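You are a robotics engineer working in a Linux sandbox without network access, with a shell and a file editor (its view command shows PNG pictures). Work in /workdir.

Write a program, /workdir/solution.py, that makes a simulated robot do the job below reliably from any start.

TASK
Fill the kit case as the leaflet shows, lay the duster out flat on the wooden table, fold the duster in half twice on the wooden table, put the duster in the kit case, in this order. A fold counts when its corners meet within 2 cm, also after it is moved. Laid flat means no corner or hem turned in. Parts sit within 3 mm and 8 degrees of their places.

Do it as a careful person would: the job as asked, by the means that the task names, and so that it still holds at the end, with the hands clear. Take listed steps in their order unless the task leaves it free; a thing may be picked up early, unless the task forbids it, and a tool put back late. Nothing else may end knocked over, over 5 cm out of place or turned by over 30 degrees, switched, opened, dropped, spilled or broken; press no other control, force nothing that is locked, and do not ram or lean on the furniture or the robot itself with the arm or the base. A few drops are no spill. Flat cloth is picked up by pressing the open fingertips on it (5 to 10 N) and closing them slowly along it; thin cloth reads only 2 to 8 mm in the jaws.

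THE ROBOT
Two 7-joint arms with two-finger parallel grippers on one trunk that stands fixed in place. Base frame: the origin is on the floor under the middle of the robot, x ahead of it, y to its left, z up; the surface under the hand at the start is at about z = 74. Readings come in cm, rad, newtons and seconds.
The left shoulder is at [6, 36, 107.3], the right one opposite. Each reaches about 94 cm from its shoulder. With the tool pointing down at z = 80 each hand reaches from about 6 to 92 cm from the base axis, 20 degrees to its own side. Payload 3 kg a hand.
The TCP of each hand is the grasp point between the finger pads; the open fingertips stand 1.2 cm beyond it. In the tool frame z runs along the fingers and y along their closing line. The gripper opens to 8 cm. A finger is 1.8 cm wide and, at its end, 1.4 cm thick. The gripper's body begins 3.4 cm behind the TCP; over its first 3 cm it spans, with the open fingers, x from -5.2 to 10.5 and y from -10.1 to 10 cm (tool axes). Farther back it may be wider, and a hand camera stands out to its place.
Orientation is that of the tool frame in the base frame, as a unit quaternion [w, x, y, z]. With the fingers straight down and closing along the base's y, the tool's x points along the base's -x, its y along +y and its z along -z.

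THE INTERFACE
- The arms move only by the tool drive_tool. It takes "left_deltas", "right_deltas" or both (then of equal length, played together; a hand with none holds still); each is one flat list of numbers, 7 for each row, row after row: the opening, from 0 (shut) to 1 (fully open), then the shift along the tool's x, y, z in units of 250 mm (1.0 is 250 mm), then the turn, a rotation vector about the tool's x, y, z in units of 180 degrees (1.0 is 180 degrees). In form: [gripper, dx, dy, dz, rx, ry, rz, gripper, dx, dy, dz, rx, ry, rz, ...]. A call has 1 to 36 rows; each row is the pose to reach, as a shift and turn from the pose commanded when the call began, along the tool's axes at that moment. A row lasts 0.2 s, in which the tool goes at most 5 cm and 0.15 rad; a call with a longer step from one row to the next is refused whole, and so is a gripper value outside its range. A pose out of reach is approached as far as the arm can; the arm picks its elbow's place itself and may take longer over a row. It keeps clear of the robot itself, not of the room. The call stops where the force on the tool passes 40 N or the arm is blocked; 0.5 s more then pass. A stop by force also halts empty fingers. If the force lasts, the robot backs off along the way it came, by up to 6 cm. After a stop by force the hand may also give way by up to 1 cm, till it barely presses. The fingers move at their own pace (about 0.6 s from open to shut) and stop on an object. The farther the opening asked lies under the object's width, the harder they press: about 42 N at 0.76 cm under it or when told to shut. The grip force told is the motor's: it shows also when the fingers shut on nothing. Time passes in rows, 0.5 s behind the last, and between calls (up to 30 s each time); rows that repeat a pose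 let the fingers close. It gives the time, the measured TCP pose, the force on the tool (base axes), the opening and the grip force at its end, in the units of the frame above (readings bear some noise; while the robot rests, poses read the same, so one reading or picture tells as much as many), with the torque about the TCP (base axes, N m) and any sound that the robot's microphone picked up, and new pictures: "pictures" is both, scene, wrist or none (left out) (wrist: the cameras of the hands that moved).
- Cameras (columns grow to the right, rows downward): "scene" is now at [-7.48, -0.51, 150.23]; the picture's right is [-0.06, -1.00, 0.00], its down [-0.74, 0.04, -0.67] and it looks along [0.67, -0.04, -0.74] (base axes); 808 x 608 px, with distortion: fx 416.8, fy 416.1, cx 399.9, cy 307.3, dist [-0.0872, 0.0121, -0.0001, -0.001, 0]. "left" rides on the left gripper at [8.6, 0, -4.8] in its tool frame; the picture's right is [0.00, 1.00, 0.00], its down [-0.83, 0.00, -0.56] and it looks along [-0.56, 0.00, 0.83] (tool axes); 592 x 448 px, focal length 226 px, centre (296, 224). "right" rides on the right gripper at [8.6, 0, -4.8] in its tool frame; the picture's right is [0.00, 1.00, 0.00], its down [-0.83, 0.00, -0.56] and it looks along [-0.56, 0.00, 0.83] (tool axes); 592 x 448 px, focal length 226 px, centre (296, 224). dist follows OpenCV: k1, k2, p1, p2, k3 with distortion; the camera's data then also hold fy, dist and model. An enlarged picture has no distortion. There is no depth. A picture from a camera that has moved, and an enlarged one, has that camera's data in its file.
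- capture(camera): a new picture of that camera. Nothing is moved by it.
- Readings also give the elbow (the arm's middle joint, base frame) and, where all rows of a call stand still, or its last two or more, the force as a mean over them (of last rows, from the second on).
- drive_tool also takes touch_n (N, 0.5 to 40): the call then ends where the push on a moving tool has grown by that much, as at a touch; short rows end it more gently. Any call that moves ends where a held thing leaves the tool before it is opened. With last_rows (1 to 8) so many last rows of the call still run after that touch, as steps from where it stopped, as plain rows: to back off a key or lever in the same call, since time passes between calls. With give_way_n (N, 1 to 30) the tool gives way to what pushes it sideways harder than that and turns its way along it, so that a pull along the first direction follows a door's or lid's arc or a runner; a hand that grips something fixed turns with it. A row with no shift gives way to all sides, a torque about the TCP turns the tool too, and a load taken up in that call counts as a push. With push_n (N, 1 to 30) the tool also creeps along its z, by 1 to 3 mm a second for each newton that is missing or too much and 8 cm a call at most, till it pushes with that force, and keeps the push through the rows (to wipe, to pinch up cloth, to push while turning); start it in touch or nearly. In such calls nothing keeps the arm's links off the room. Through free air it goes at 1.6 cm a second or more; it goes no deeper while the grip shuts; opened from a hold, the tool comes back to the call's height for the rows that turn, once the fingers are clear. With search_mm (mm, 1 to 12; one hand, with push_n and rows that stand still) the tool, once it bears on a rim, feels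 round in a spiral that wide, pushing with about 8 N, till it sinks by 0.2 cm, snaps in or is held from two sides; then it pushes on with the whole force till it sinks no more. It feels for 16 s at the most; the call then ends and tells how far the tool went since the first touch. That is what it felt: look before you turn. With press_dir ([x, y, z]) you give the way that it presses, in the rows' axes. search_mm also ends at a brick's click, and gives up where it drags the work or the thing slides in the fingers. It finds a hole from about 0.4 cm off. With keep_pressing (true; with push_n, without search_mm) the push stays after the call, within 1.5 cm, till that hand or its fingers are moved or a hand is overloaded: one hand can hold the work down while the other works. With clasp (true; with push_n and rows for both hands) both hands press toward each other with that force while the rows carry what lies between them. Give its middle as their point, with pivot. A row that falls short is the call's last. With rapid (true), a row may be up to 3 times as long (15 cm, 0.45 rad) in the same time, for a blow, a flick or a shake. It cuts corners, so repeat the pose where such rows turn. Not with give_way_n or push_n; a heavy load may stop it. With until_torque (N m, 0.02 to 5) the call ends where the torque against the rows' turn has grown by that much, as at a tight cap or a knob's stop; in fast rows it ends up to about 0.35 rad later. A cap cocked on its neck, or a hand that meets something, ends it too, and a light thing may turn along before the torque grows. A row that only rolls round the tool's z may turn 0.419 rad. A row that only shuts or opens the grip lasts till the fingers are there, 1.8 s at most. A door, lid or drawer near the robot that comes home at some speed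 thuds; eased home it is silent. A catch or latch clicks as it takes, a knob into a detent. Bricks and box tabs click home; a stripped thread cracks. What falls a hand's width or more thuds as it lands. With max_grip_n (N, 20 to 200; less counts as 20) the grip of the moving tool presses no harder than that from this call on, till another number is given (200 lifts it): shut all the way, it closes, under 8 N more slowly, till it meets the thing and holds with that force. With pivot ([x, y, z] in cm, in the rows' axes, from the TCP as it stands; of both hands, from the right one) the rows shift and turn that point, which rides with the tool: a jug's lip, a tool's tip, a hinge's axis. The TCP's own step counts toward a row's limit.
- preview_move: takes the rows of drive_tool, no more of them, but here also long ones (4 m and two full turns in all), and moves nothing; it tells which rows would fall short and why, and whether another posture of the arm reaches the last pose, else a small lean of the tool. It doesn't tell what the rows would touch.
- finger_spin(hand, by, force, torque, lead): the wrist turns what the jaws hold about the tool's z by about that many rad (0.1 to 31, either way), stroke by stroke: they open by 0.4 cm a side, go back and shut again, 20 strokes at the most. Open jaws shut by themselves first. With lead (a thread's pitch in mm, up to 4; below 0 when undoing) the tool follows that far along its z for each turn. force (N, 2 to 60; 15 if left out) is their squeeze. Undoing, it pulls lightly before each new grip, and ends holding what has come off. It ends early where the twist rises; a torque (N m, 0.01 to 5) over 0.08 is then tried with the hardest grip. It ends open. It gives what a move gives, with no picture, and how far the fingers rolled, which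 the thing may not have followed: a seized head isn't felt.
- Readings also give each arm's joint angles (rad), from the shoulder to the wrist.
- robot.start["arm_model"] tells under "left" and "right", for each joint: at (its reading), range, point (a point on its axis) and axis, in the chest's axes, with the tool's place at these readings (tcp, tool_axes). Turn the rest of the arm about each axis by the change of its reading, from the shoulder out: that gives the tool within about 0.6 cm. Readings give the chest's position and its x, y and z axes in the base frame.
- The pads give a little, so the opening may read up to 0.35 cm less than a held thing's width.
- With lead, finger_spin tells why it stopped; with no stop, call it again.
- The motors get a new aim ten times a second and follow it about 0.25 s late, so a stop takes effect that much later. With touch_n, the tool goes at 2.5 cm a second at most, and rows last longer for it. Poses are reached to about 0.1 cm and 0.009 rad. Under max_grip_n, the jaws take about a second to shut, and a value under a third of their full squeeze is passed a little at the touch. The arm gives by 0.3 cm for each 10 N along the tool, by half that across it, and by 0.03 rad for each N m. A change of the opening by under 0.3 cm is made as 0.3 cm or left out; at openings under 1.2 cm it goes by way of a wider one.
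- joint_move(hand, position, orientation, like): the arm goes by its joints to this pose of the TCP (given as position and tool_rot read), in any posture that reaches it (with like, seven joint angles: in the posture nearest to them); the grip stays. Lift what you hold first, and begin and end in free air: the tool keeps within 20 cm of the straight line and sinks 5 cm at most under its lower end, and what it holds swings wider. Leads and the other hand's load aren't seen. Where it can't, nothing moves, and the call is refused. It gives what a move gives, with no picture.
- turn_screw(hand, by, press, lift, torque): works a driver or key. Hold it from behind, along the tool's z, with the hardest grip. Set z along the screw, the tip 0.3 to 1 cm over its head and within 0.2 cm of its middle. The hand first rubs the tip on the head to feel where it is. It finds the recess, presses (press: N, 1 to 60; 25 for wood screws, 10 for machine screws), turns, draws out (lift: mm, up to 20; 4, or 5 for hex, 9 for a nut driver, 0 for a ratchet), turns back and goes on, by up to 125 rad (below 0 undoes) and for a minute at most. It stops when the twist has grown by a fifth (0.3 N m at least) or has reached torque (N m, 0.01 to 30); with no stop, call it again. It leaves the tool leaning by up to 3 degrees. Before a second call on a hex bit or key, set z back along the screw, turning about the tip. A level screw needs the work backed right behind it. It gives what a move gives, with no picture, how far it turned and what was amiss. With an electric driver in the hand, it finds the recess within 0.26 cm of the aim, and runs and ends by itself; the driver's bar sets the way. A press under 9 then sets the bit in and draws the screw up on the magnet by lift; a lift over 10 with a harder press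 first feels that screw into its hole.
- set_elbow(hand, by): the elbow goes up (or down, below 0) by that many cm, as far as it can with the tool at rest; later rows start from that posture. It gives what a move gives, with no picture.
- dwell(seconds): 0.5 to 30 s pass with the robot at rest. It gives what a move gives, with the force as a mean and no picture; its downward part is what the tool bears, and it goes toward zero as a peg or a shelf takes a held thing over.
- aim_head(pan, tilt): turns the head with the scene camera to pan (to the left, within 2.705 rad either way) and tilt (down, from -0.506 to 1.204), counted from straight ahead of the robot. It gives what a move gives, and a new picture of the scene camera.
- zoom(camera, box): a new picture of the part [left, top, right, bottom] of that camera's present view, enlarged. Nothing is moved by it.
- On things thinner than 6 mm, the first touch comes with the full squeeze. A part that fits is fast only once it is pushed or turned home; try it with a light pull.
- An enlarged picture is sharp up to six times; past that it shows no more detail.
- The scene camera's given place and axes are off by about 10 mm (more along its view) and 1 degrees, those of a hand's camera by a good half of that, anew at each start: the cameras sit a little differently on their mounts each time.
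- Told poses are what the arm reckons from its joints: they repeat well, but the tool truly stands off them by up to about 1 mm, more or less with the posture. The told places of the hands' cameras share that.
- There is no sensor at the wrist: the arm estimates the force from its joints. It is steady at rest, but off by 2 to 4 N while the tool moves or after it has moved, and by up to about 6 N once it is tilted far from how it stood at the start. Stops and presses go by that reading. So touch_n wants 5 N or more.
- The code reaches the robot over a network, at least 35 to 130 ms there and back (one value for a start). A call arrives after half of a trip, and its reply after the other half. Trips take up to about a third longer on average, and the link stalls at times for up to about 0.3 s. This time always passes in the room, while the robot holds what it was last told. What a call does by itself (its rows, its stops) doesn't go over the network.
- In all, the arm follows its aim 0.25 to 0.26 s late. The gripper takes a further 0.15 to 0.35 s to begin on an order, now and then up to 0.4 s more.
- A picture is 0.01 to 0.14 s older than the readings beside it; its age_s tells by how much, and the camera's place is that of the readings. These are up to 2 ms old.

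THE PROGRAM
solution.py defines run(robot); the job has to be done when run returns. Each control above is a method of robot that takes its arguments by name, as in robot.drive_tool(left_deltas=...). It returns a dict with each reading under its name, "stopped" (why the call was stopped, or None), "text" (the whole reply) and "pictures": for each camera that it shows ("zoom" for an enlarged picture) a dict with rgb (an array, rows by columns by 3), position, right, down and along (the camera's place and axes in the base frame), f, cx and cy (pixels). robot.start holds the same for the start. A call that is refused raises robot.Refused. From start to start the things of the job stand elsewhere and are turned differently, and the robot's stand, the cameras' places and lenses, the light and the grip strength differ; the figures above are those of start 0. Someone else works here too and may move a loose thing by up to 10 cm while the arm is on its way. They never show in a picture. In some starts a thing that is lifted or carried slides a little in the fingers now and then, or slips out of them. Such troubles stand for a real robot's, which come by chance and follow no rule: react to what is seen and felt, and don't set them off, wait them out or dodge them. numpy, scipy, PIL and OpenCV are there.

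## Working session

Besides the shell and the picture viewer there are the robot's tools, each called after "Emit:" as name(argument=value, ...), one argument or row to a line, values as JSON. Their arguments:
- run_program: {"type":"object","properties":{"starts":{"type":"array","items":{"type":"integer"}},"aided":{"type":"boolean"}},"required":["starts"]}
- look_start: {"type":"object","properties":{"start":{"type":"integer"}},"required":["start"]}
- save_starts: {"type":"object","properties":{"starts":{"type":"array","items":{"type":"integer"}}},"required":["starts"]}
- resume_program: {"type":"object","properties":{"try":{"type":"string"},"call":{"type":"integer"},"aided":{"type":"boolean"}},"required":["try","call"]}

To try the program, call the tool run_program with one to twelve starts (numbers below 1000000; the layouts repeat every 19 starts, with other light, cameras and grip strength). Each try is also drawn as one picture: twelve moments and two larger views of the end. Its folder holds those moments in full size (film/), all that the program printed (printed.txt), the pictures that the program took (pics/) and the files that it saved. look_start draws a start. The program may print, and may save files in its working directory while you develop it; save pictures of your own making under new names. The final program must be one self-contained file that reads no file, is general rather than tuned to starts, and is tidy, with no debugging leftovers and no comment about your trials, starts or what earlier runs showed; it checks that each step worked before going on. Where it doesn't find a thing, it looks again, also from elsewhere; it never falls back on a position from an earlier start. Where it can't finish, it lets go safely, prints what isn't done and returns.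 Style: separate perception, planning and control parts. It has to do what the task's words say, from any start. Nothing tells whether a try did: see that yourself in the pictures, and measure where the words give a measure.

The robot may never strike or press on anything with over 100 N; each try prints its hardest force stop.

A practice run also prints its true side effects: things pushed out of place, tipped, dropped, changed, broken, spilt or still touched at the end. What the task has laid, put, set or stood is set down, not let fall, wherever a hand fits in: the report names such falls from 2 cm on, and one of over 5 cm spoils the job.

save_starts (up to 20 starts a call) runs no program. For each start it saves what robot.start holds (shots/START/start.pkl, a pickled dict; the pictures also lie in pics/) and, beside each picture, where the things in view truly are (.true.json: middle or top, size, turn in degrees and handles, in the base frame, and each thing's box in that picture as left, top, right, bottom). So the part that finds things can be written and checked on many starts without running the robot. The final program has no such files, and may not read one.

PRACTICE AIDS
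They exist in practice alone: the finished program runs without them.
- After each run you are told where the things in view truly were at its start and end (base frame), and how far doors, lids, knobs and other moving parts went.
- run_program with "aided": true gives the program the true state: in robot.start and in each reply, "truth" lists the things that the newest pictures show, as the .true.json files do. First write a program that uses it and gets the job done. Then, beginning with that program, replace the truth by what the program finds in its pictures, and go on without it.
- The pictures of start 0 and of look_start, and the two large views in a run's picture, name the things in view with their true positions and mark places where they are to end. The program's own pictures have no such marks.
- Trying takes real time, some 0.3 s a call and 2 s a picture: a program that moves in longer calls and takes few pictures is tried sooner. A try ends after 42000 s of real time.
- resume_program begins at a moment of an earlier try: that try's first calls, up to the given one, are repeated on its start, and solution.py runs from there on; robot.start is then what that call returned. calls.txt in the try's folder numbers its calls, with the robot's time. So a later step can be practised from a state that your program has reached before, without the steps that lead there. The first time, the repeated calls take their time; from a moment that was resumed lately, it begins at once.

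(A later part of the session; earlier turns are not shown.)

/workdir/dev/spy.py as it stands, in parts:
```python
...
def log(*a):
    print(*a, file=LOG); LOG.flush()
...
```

View /workdir/v/a.png

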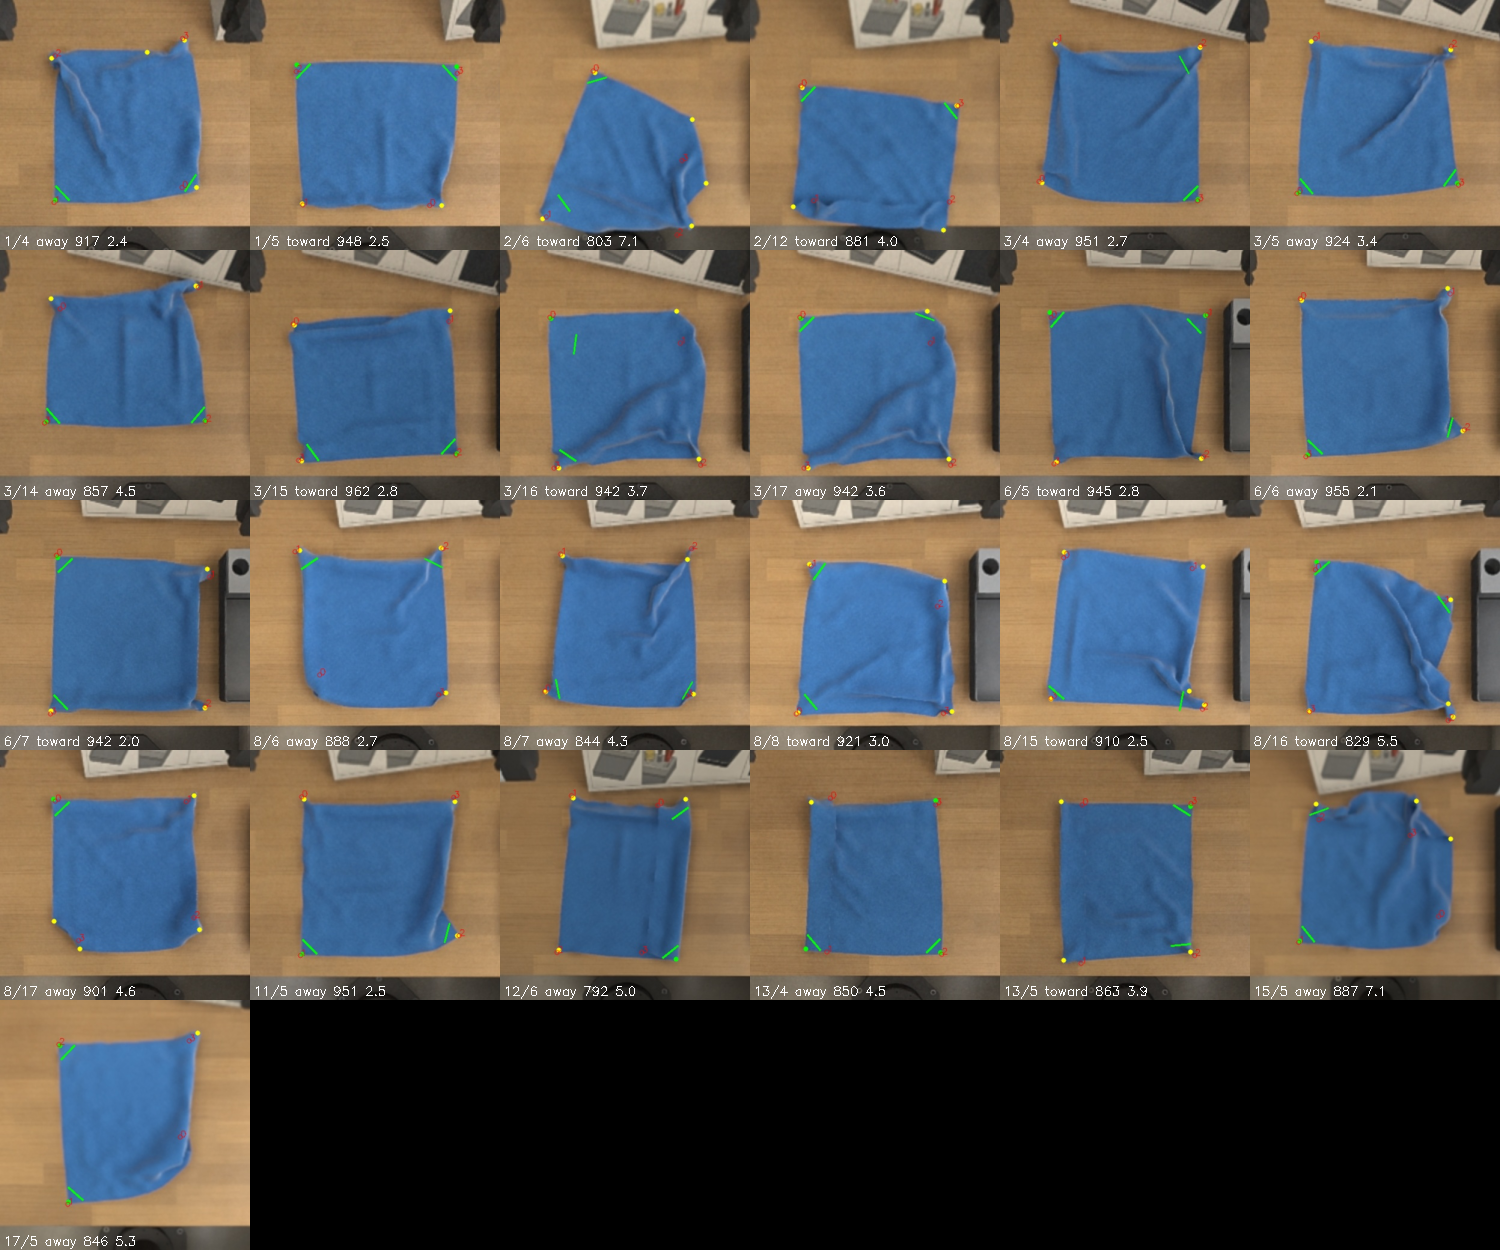

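```bash
cd /workdir && cat > dev/t_ph.py <<'E'
import sys,glob,re,ast,numpy as np
np.set_printoptions(precision=1,suppress=True,linewidth=200,sign=' ')
for run in sys.argv[1:]:
  for d in sorted(glob.glob(f'runs/{run}_*'),key=lambda d:int(d.split('start')[1].split('_')[0])):
    order=None
    for l in open(d+'/log.txt'):
        if l.startswith('LOOK'):
            tag=l.split()[2]; m=re.search(r'\((\[\[.*\]\]), ([\d.]+)',l)
            if not m: continue
            c=np.array(ast.literal_eval(m[1]))
            if not tag.startswith(('fold','stow')):
                mid=c.mean(0); names={(p[0]>mid[0],p[1]>mid[1]):i for i,p in enumerate(c)}
                order=[names[k] for k in ((0,1),(1,1),(1,0),(0,0))] if len(names)==4 else None; continue
            if order: print(f'   {tag:8s}' if tag!='fold1' else d[5:]+' L'+l.split()[1],*(['L',c[order[1]]-c[order[0]],'R',c[order[2]]-c[order[3]]] if tag=='fold1' else [c[i]-[*c[order[0]][:2],74] for i in order[1:]]))
        elif l.startswith('LEAN'): lean=l.strip()
        elif l.startswith('  AT') and order and l.split()[1] in('f2hang','rolled','laid'):
            c=np.array(ast.literal_eval(re.search(r'\[\[.*\]\]',l)[0])); print(f'   {l.split()[1]:8s}',*[c[i]-c[order[0]] for i in order[1:]],l.split(']]')[1].strip(), lean if 'hang' in l else '')
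E
echo "offsets of FL FR NR from NL"; python3 dev/t_ph.py 066
```

```text
offsets of FL FR NR from NL
066_start2 L15 L [-1.3 -0.2  0. ] R [ 2.8  5.1  1.1]
   f2hang   [ 0.1  0.5 -0.7] [-4.5 -1.5  2.2] [-1.4  2.7  0.1] [0.48, 0.27] LEAN 0
   rolled   [ 0.1  0.6 -0.7] [-4.  -1.7  1.8] [-2.   3.2 -0.1] [0.48, 0.27] 
   laid     [-0.5 -0.6  0. ] [-1.6 -0.5  1.1] [-1.5  5.3 -0.2] [0.54, 0.27] 
   fold2    [-0.5 -0.7  0.3] [-1.6 -0.6  1.3] [-1.5  5.2  0.1]
066_start3 L8 L [-1.   0.  -0.1] R [-1.  -0.4 -1.2]
   f2hang   [ 0.   0.5 -0.4] [-2.9  1.8 -0.2] [-4.6  0.8  0.4] [0.38, 0.34] LEAN 45
   rolled   [ 0.   0.6 -0.2] [-0.9  1.6  0.5] [-3.1  1.   1.7] [0.38, 0.32] 
   laid     [-0.4  0.5  0.2] [ 0.  2.  0.] [ 0.3  1.3  1.6] [0.49, 0.34] 
   fold2    [-0.5  0.5  0.3] [-0.1  2.   0.1] [ 0.3  1.3  1.7]
066_start4 L8 L [-0.6 -0.2 -0.1] R [-0.6 -0.7 -0.3]
   f2hang   [-0.5  0.  -0.4] [-1.7  0.3 -0.5] [-3.  -0.1  0.1] [0.41, 0.35] LEAN 45
   rolled   [-0.5  0.2 -0.2] [-1.7  0.  -0.5] [-3.5  0.4  0.9] [0.38, 0.35] 
   laid     [-0.3  0.2  0.1] [-1.3 -0.2  0. ] [-0.3  0.1  0.5] [0.49, 0.38] 
   fold2    [-0.3  0.2  0.2] [-1.3 -0.2  0.1] [-0.3  0.   0.6]
066_start5 L6 L [-0.9  0.2 -0.3] R [-0.9 -0.1  0. ]
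   f2hang   [-1.4  0.5 -0.7] [-2.4 -1.8 -2.4] [-3.  -0.3 -0.4] [0.36, 0.32] LEAN 0
   rolled   [-2.   0.2 -1.2] [-2.9 -2.1 -3.1] [-3.5 -0.5 -0.9] [0.36, 0.32] 
   laid     [-4.9  1.3  0.1] [-7.  -0.4  0. ] [-5.2  0.8  0.5] [0.36, 0.34] 
   fold2    [-5.   1.9  0.2] [-7.1  0.2  0.1] [-5.5  1.1  0.5]
066_start5 L12 L [-1.1 -0.4 -0.6] R [-1.  -0.6 -0.1]
   f2hang   [-1.   0.2 -0.4] [-2.3  1.  -0.2] [-2.3 -0.1  0.9] [0.4, 0.27] LEAN 0
   rolled   [-1.9  0.2 -0.2] [-2.7  1.2  0.5] [-2.6 -0.2  1.2] [0.4, 0.27] 
   laid     [-4.2  0.1  0. ] [-4.3  1.   0.4] [-4.1  0.   0.5] [0.42, 0.29] 
   fold2    [-4.2  0.2  0.2] [-4.5  1.   0.5] [-4.3  0.   0.6]
   stow     [-3.   0.1 -1.8] [-3.7  0.9 -1.6] [-3.6  0.1 -1. ]
   stow     [-3.   0.1 -1.8] [-3.7  0.9 -1.6] [-3.6  0.1 -1. ]
066_start6 L10 L [-0.6 -0.2 -0.5] R [-0.5 -0.5 -0.2]
   f2hang   [-0.8  0.1 -0.3] [-2.9  0.6 -0.1] [-4.6  0.7  1.3] [0.42, 0.35] LEAN 0
   rolled   [-0.9  0.1 -0.3] [-2.9  0.7 -0.2] [-4.7  0.9  1.4] [0.42, 0.35] 
   laid     [-1.4 -0.1  0. ] [-1.8  0.6  0.4] [-1.1  0.4  0.5] [0.45, 0.38] 
   fold2    [-1.3 -0.1  0.1] [-1.6  0.7  0.5] [-0.9  0.5  0.6]
   stow     [-1.3 -0.1 -0.5] [-1.6  0.7 -0.1] [-1.1  0.5  0.2]
   stow     [-0.6 -0.2  0.6] [-0.5  0.6  1.3] [ 0.1  0.6  1.4]
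066_start11 L8 L [-1.2  0.4 -0.8] R [-0.6  0.  -0.3]
   f2hang   [-0.8  1.1 -0.5] [-1.5  0.6 -0.4] [-2.7  0.6 -0.1] [0.53, 0.38] LEAN 0
   rolled   [-0.7  1.1 -0.6] [-1.6  0.6 -0.5] [-2.7  0.6 -0.3] [0.53, 0.38] 
   laid     [-0.3 -0.3  1.1] [-1.7 -0.7  0. ] [-2.1 -0.6  1.1] [0.53, 0.42] 
   fold2    [-0.3 -0.3  1.3] [-1.6 -0.8  0.1] [-2.1 -0.7  1.2]
   stow     [-1.1 -0.5  1.5] [-2.4 -1.   0.6] [-2.5 -0.7  2. ]
   stow     [-0.9 -0.5  1.8] [-2.3 -1.1  1.1] [-2.2 -0.8  2.5]
066_start12 L10 L [-0.5  1.1 -0.6] R [-1.2  0.3 -0.6]
   f2hang   [-0.5 -1.4 -4.6] [-3.2 -2.3 -2.1] [-4.  -3.5 -2.1] [0.39, 0.46] LEAN 0
   rolled   [-0.8 -1.  -4.2] [-3.2 -2.  -1.9] [-4.1 -3.1 -1.7] [0.39, 0.46] 
   laid     [-5.1 -1.3  0.6] [-3.4 -2.3  0.6] [-3.4 -3.2  1.1] [0.39, 0.37] 
   fold2    [-5.3 -1.4  0.7] [-3.5 -2.4  0.7] [-3.5 -3.3  1.2]
066_start12 L16 L [-4.5 -2.3  0. ] R [-0.4 -2.7 -0.3]
066_start13 L8 L [-0.9 -0.1 -0.1] R [-0.8 -0.6 -1.2]
   f2hang   [ 0.   0.4 -0.4] [-1.7  2.4  0.2] [-4.6  1.2  1. ] [0.43, 0.4] LEAN 0
   rolled   [ 0.   0.5 -0.3] [-1.9  2.6  0.4] [-4.6  0.8  1.6] [0.43, 0.4] 
   laid     [-6.3  4.   0. ] [-5.9  6.3  0.4] [-5.5  5.7  1.3] [0.5, 0.43] 
   fold2    [-6.   4.4  0.1] [-5.7  6.7  0.6] [-5.2  6.3  1.2]
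066_start13 L18 L [-0.7  0.1 -0.2] R [-0.7 -0.4 -0.2]
   f2hang   [-0.6  0.3 -0.4] [-2.   0.3 -0.4] [-5.3 -0.2  0.9] [0.43, 0.4] LEAN 45
   rolled   [-0.7  0.3 -0.1] [-2.  -0.3 -0.3] [-3.9 -0.3  1.5] [0.43, 0.4] 
   laid     [-0.2  0.3  0.2] [-0.4  0.   0.7] [ 0.5 -0.1  0.7] [0.54, 0.43] 
   fold2    [-0.2  0.3  0.3] [-0.5  0.   0.8] [ 0.3 -0.2  0.8]
   stow     [-0.2  0.2 -0.7] [-0.7 -0.1 -0.1] [ 0.  -0.3  0.2]
   stow     [-0.1 -0.3  1.1] [ 0.2 -1.1  1.8] [ 0.8 -1.3  1.8]
066_start15 L8 L [ 0.  -0.4 -0.2] R [ 0. -1.  0.]
   f2hang   [ 3.8 -6.4 -2.7] [ -2.9 -12.7  -2. ] [-1.3 -0.7 -1.2] [1.16, 0.32] LEAN 45
   rolled   [ 3.2 -9.6 -3.1] [ -1.  -12.4  -6.9] [-0.5 -2.6 -1.2] [1.19, 0.32] 
   laid     [ -5.7 -10.4   0. ] [ -7.8 -12.3   0.4] [-1.8 -1.8  0. ] [1.16, 0.35] 
   fold2    [ -6.2 -10.2   0.1] [ -8.5 -12.2   0.5] [-2.  -1.7  0.1]
066_start17 L11 L [-1.4  0.4  0.3] R [-1.8 -0.2 -2.2]
   f2hang   [ 0.8  1.1 -1.5] [-2.3  0.   0.8] [-3.7 -0.9  1.3] [0.36, 0.34] LEAN 45
   rolled   [-0.1  0.5 -1.5] [-2.3  0.2  2. ] [-3.8 -0.3  2.9] [0.36, 0.34] 
   laid     [-2.4 -0.1 -0.6] [ 0.2 -0.4  0.1] [ 1.  -1.2  1.9] [0.36, 0.42] 
   fold2    [-2.5 -0.2  0.2] [ 0.2 -0.4  0.8] [ 1.2 -1.   2.5]
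```

```bash
cd /workdir && python3 - <<'E'
import glob,cv2,numpy as np,re
rows=[]
for s in (3,4,5,6,11,12,13,17):
    d=f'runs/066_start{s}/'
    for n in sorted({f.split('z_')[1][:2] for f in glob.glob(d+'z_*f2hang*')}):
        fs=[glob.glob(d+f'z_{n}_*_{t}.jpg') for t in ('pinl','pinr','f2hang','laidl','laidr')]+[glob.glob(d+f'top_{int(n)+1:02d}*')]
        ims=[]
        for k,f in enumerate(fs):
            im=cv2.imread(f[0]) if f else np.zeros((240,320,3),np.uint8)
            if k==5: im=im[im.shape[0]//2-40:im.shape[0]//2+185, 58:358]
            ims.append(cv2.resize(im,(256,192),interpolation=cv2.INTER_AREA))
        cv2.putText(ims[0],f'{s} L{n}',(3,14),0,.55,(0,255,255),1); rows.append(np.hstack(ims))
cv2.imwrite('v/a.png',np.vstack(rows[:5])); cv2.imwrite('v/b.png',np.vstack(rows[5:]))
E
```

```text
(no output)
```

View /workdir/v/a.png

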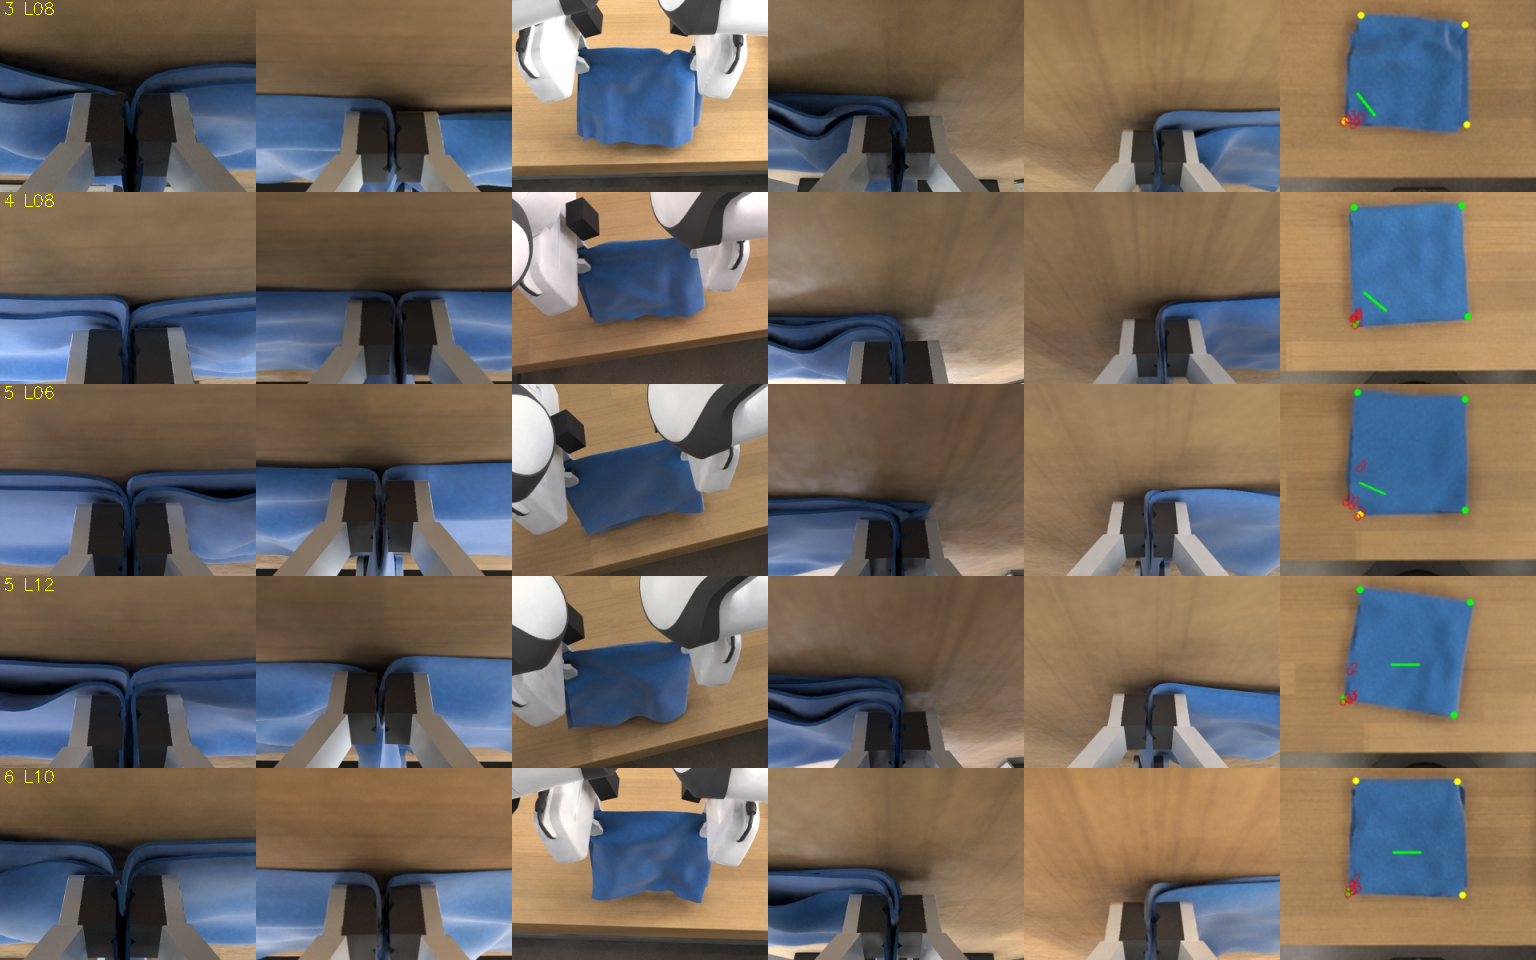

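View /workdir/v/b.png

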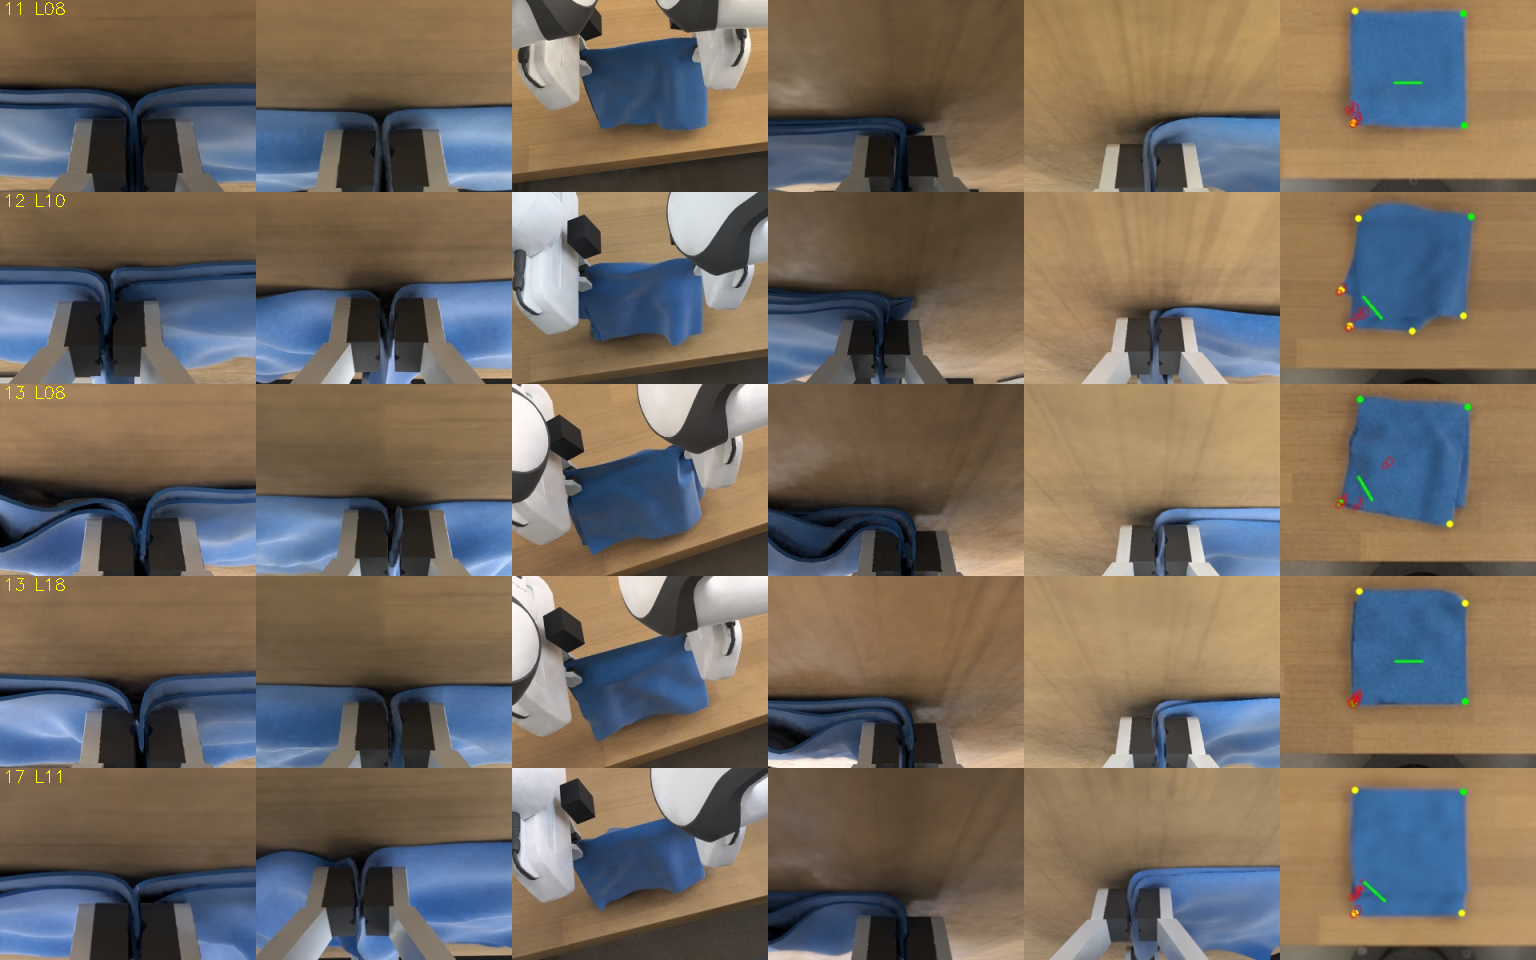

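```bash
cd /workdir && wc -l src/*.py && cat src/p_duster.py
```

```text
   110 src/a_geometry.py
   120 src/b_pictures.py
   171 src/c_case.py
    83 src/d_table.py
   145 src/e_sheet.py
   193 src/f_parts.py
   204 src/g_room.py
   422 src/h_plan_duster.py
   149 src/i_plan_kit.py
   160 src/k_arms.py
   127 src/m_place.py
   193 src/n_kit.py
   313 src/p_duster.py
  2390 total


class DusterWork:
    """Lays the duster flat, folds it twice and puts it in the case."""
    HOLDING = 0.08                   # the least opening that shows cloth between the pads
    FOUR_LAYERS = (0.37, 0.75)       # the openings between which they hold all of the folded duster

    def __init__(self, place):
        self.place, self.arms, self.eyes, self.table = place, place.arms, place.eyes, place.table
        self.planner = DusterPlanner(place.table, place.case)
        self.arms.obstacles = self.planner.obstacles
        self.seen_at = self.table.left - 26
        self.trailing = 0.0          # 1 if the far hem trailed when the duster was last laid, -1 if the near
        self.overhangs = False       # whether so much of it hangs over the table's edge that it may slide off

    # ---- looking

    def sheet_in(self, picture, z):
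        table = self.table
        plan = Plan(picture, (table.front - 5, table.right), (table.back, table.left), z, 0.125)
        on_case = np.all(np.abs(self.place.case.local(plan.places)) < CASE_HALF + 1, axis=-1)
        return Sheet(plan, np.where(on_case, 0.3, 0.2))

    def take_view(self):
        """Takes a hand right above where the duster was seen, and the other aside; returns the first."""
        table = self.table
        hand = "left" if self.seen_at > self.planner.case_side else "right"
        view = pulled_into_reach(hand, Pose((table.front + 15, max(self.seen_at, table.right + 22), 116), 0, 20))
        aside = Pose((table.front + 4, np.clip(view.position[1] - 42, table.right + 20, -25), 110))
        step = {"left": view, "right": aside} if hand == "left" else {"left": self.place.park("left"), "right": view}
        if not self.place.go(step, opening=FULL_OPENING):
            return None
        for tangled in filter(self.arms.is_tangled, HANDS):
            self.arms.untangle(tangled, step[tangled])
        return hand

    def look(self, z=TABLE_Z + 0.2):
        """The duster's outline at height z, seen from right above it."""
        elsewhere = [self.place.case.middle[1], self.planner.lane - 10, self.planner.lane + 30]
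        for _ in range(8):
            hand = self.take_view()
            picture = hand and self.eyes.look(hand)
            sheet = picture and self.sheet_in(picture, z)
            if not (sheet and sheet.found):
                self.seen_at = elsewhere.pop() if elsewhere else self.seen_at
            elif abs(sheet.middle[1] - self.seen_at) > 12:
                self.seen_at = sheet.middle[1]
            else:
                outline = np.c_[sheet.outline, np.full(len(sheet.outline), z)]
                closer = self.sheet_in(self.eyes.enlarge(hand, picture, outline, 2.0), z)
                self.overhangs = np.sum(sheet.outline[:, 0] < self.table.front + 0.3) * OUTLINE_STEP > 12
                return closer if closer.found else sheet
        raise Unfinished("the duster can't be found")

    # ---- taking and letting go

    def holds(self, hand):
        return self.arms.opening[hand] == 0 and self.arms.width(hand) > self.HOLDING

    def press(self, rows, openings, push, **options):
        """Drives through short steps with the fingertips pressed down; True unless that is stopped."""
        down = np.mean([-UP @ pose.axes for pose in rows[0].values()], axis=0)
        return self.arms.send(rows, openings, push_n=push, press_dir=down.tolist(), **options)

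    def press_shut(self, pinches, more):
        """Presses the open fingertips on the cloth and closes them along it."""
        now = self.arms.poses(pinches)
        shares = (1, 1, 1, 1, 0.85, 0.7, 0.55, 0.4, 0.2, 0, 0)
        rows = [{hand: pose.shifted(pose.axes[:, 1] * 0.03 * (k % 2)) for hand, pose in now.items()}
                for k in range(len(shares))]
        openings = [{hand: pinch.opening * share for hand, pinch in pinches.items()} for share in shares]
        if not self.press(rows, openings, max(pinch.push for pinch in pinches.values()) + more, max_grip_n=30):
            self.arms.jaws(pinches, 0.0)

    def sweep_shut(self, hands):
        """Lowers the open fingertips till they touch, and closes them without pressing."""
        for hand in hands:
            self.arms.shift([hand], UP * -1.1, pace=0.12, touch_n=5)
        self.arms.jaws(hands, 0.0, 4, max_grip_n=200)

    def pinch(self, pinches, more=0.0, in_turn=False):
        """Pinches the cloth, with both hands at once or one after the other; False if they can't get there."""
        start = {hand: pose.shifted(UP * 0.55) for hand, pose in poses_of(pinches).items()}
        if in_turn:
            start["right"] = start["right"].shifted(UP)
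        if not self.place.approach(start, {hand: pinch.opening for hand, pinch in pinches.items()}):
            self.planner.refused += poses_of(pinches).items()
            return False
        pressed = {hand: pinch for hand, pinch in pinches.items() if pinch.push}
        if in_turn:
            self.press_shut({"left": pressed.pop("left")}, more)
            self.arms.shift(["right"], -UP)
        if pressed:
            self.press_shut(pressed, more)
        swept = [hand for hand, pinch in pinches.items() if not pinch.push]
        if swept:
            self.sweep_shut(swept)
        self.arms.shift(pinches, UP * 0.6, max_grip_n=200)
        return True

    def take(self, pinches, in_turn=False):
        """Pinches up the cloth, once more with a hand that comes up empty; True if all hands hold it."""
        if len(pinches) == 1:
            self.place.make_room_for(*pinches)
        if self.pinch(pinches, 0.0, in_turn):
            empty = {hand: pinch for hand, pinch in pinches.items() if not self.holds(hand)}
            if not empty or (self.pinch(empty, 3.0) and all(self.holds(hand) for hand in pinches)):
                self.planner.refused = []
                return True
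        if self.overhangs:
            self.set_down()
        else:
            self.release(pinches)
        return False

    def release(self, hands, opening=7.0):
        self.arms.jaws(hands, opening, 3)
        self.arms.rise(hands, 82, pace=2.5)

    def carry(self, steps, pace):
        """Takes the duster through steps; if that fails, sets it down."""
        if self.arms.move(*steps, pace=pace) and all(self.holds(hand) for hand in steps[-1]):
            return True
        self.set_down()
        return False

    def set_down(self):
        """Lowers the duster on a free spot well inside the table's edge, and lets go."""
        arms, holding = self.arms, [hand for hand in HANDS if self.holds(hand)]
        spot = np.array([self.table.front + 18, self.planner.lane + 5])
        if len(holding) == 2:
            pair = Pair(arms.poses())
            arms.move(*pair.swing(spot, 92, 92), pair.step(spot, PINCH_Z + 1.5), pace=2.5)
        elif holding:
            self.place.make_room_for(*holding)
            arms.rise(holding, 100)
            arms.move(*({hand: leaned_into_reach(hand, Pose(at(spot, z), WRIST_MIDDLE[hand])) for hand in holding}
                        for z in (105, PINCH_Z + 3)), pace=2.5)
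        self.release(holding or HANDS)
        self.seen_at = spot[1]

    # ---- laying flat

    def drag_out(self, sheet, tips):
        """Hangs the duster from the first tip in reach and draws it along the table.

        Returns where that tip ends, if the duster was drawn out in full.
        """
        for hand, tip in itertools.product(HANDS, tips):
            pinches = cheapest(self.planner.pinches(hand, sheet, tip))
            if pinches:
                break
        else:
            raise Unfinished("the duster lies out of reach")
        steps = self.planner.drag(hand)
        up = leaned_into_reach(hand, pinches[0].pose.raised_to(92 if hand == "left" else 112))
        if not (self.take({hand: pinches[0]}) and self.carry([{hand: up}], 3.5) and self.carry(steps[:1], 3.5)
                and self.carry(steps[1:], 2.5)):
            return None
        head = self.arms.pose(hand).position[:2]
        self.release([hand], 4.0)
        self.seen_at, self.trailing = head[1] - 18, 0.0
        return head if hand == "left" else None

    def shake(self, swing=5.0):
        """Shakes the hanging duster out."""
        now = self.arms.poses()
        rows = [{hand: pose.shifted([swing * way, 0, 0]) for hand, pose in now.items()}
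                for way in (1, -1, 1, -1, 1, -1, 0, 0, 0, 0, 0, 0)]
        self.arms.send(rows, [self.arms.opening] * len(rows), rapid=True)

    def spread(self, plan):
        arms = self.arms
        if self.take(plan.pinches) and self.carry(plan.lift(), 3.5):
            arms.move(plan.stretched(), pace=0.3, touch_n=6)
            self.shake()
            if self.carry(plan.lay(Pair(arms.poses()).span - 0.9), 2.0):
                self.release(HANDS)
                self.seen_at, self.trailing = plan.lane, -plan.way

    def hem_plans(self, sheet, most):
        """Plans to lay the duster by a hem; the one that trailed when it was last laid lies best."""
        rated = [(cost + (0.5 - self.trailing) * ((a.place + b.place) / 2 - sheet.middle)[0] / 8, (a, b))
                 for cost, a, b in hems(sheet) if cost < most]
        return filter(None, (self.planner.spread(sheet, a, b, True) for a, b in cheapest(rated)[:4]))

    def stroke(self, presses, shifts):
        """Presses fingertips on the cloth, and slides them with it."""
        if len(presses) == 1:
            self.place.make_room_for(*presses)
        openings = {hand: press.opening for hand, press in presses.items()}
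        if self.place.approach({hand: pose.shifted(UP * 0.9) for hand, pose in poses_of(presses).items()}, openings, 81):
            now, longest = self.arms.poses(presses), max(map(np.linalg.norm, shifts.values()))
            shares = np.r_[np.zeros(5), np.linspace(0, 1, min(3 + int(longest / 0.7), 30)), 1]
            self.press([{hand: pose.shifted(shifts[hand] * share) for hand, pose in now.items()} for share in shares],
                       [openings] * len(shares), presses["left"].push)
            self.arms.rise(presses, 81, pace=2.0)

    def smooth(self, sheet):
        """Draws the corners of a nearly flat duster out, two at a time."""
        for presses, shifts in self.planner.smoothing(sheet):
            self.stroke(presses, shifts)
        self.trailing = 0.0

    def unfold(self, sheet):
        """Takes the duster by the top layer of its near corners, to undo folds that went wrong."""
        self.planner.peeling, self.trailing = True, -1.0
        plan = next(self.hem_plans(sheet, 3), None) if sheet.area > 450 else None
        head = self.spread(plan) if plan else self.drag_out(sheet, [sheet.tip_near(sheet.quadrilateral()[2])])
        self.planner.peeling = False
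        return head

    def lay_flat(self, head=None):
        """Draws the duster out, lays it by its hems and smooths it; returns the plan for its first fold."""
        best, idle, near, smoothed = 0.0, 0, 0, [0.0]
        for _ in range(30):
            sheet = self.look()
            near += sheet.area > 1030
            if sheet.area > 1060 and sheet.shortfall() < min(0.7 + 0.07 * near, 1.2):
                plan = self.planner.first_fold(sheet.quadrilateral(), self.trailing)
                if plan:
                    return plan
            if (sheet.area > max(970, min(smoothed[-1] + 15, 1060)) and sheet.bluntness() < 2.2
                    and len(smoothed) < 3):
                self.smooth(sheet)
                smoothed.append(sheet.area)
                continue
            best, idle = (sheet.area, 0) if sheet.area > min(best + 50, 950) else (best, idle + 1)
            tips, plans = likely_corners(sheet), self.hem_plans(sheet, 9 if head is None else -4)
            if head is not None and tips:
                tip = sheet.tip_near(head)
                tips.sort(key=lambda other: -dist(other.place, tip.place))
                plans = itertools.chain(plans, [self.planner.spread(sheet, tip, kite_flank(sheet, tip), False)])
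            elif idle > 1:
                plans = itertools.islice(plans, 1, max(4 - idle, 1))
            plan, head, smoothed = next(plans, None), None, [0.0]
            if plan:
                self.spread(plan)
            else:
                head = self.drag_out(sheet, tips[:4] + [sheet.tip_at(sheet.outline[:, 0].argmin())])
                best, idle = 0.0, 0
        raise Unfinished("the duster won't lie flat")

    # ---- folding

    def fold(self, plan, in_turn=False):
        """Lays the duster down doubled and pushes its crease over; returns its outline then."""
        if not (plan and self.take(plan.pinches, in_turn) and self.carry(plan.lift(), 2.2)
                and self.carry(plan.lay(), 1.6)):
            return None
        shares, now = np.linspace(0, 1, 7)[1:], self.arms.poses()
        self.arms.send([{hand: pose.shifted(share * np.array([4.5, 0, 0.1])) for hand, pose in now.items()}
                        for share in shares], [dict.fromkeys(HANDS, share * plan.parting) for share in shares])
        self.arms.shift(HANDS, np.array([1.0, 0, 5]), pace=1.5)
        self.seen_at, self.trailing = plan.centre[1], 0.0
        return self.look()

    # ---- putting it away

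    def slide_to_edge(self, square):
        """Draws the folded duster along the table till its corners overhang; returns its outline then, or None."""
        for _ in range(4):
            if not square.is_quarter():
                break
            if abs(self.planner.overhang(square) - Scoop.OVERHANG) < 0.6:
                return square
            slide = self.planner.slide(square)
            if slide:
                self.stroke({"left": slide[0]}, {"left": slide[1]})
            square = self.look()
        return None

    def scoop(self, plan):
        """Takes the overhanging corners; True if the jaws hold four layers. Else they leave them as they were."""
        arms, (above, *way) = self.arms, plan.way_in()
        if not (self.place.go(above, opening=FULL_OPENING) and arms.can_reach(way)):
            return False
        if arms.move(way[0], pace=0.5, touch_n=10) and arms.move(*way[1:], pace=0.7):
            arms.play(plan.closing())
            if self.FOUR_LAYERS[0] < arms.width("right") < self.FOUR_LAYERS[1]:
                return True
            arms.play(plan.closing()[::-1])
            arms.move(*way[::-1], pace=0.7, opening=FULL_OPENING)
        arms.move(above, pace=1.5)
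        return False

    def stow(self, square):
        """Takes the folded duster by its corners and lays it in the tray; returns its outline then."""
        square = self.slide_to_edge(square)
        self.place.make_room_for("right")
        plan = square and next(filter(self.scoop, self.planner.scoops(square)), None)
        if plan:
            over, *lay = self.planner.stow(plan)
            if self.carry(plan.lift() + [over], 2.0) and self.carry(lay, 1.4):
                self.arms.play(self.planner.leave(plan))
                self.seen_at = self.place.case.middle[1]
                return self.look(TRAY_Z + 0.4)
        return self.look()

    def run(self):
        """Goes through the steps, and begins anew from the flat duster where one of them goes wrong."""
        head = None
        for _ in range(8):
            sheet = self.fold(self.lay_flat(head))
            line = sheet and sheet.middle_line()
            if line:
                sheet = self.fold(self.planner.second_fold(*line), in_turn=True) or self.look()
                if sheet.is_quarter():
                    sheet = self.stow(sheet)
                    if self.planner.is_stowed(sheet):
                        return
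            head = self.unfold(sheet) if sheet and sheet.area < 650 else None
        raise Unfinished("the duster won't stay folded")
```

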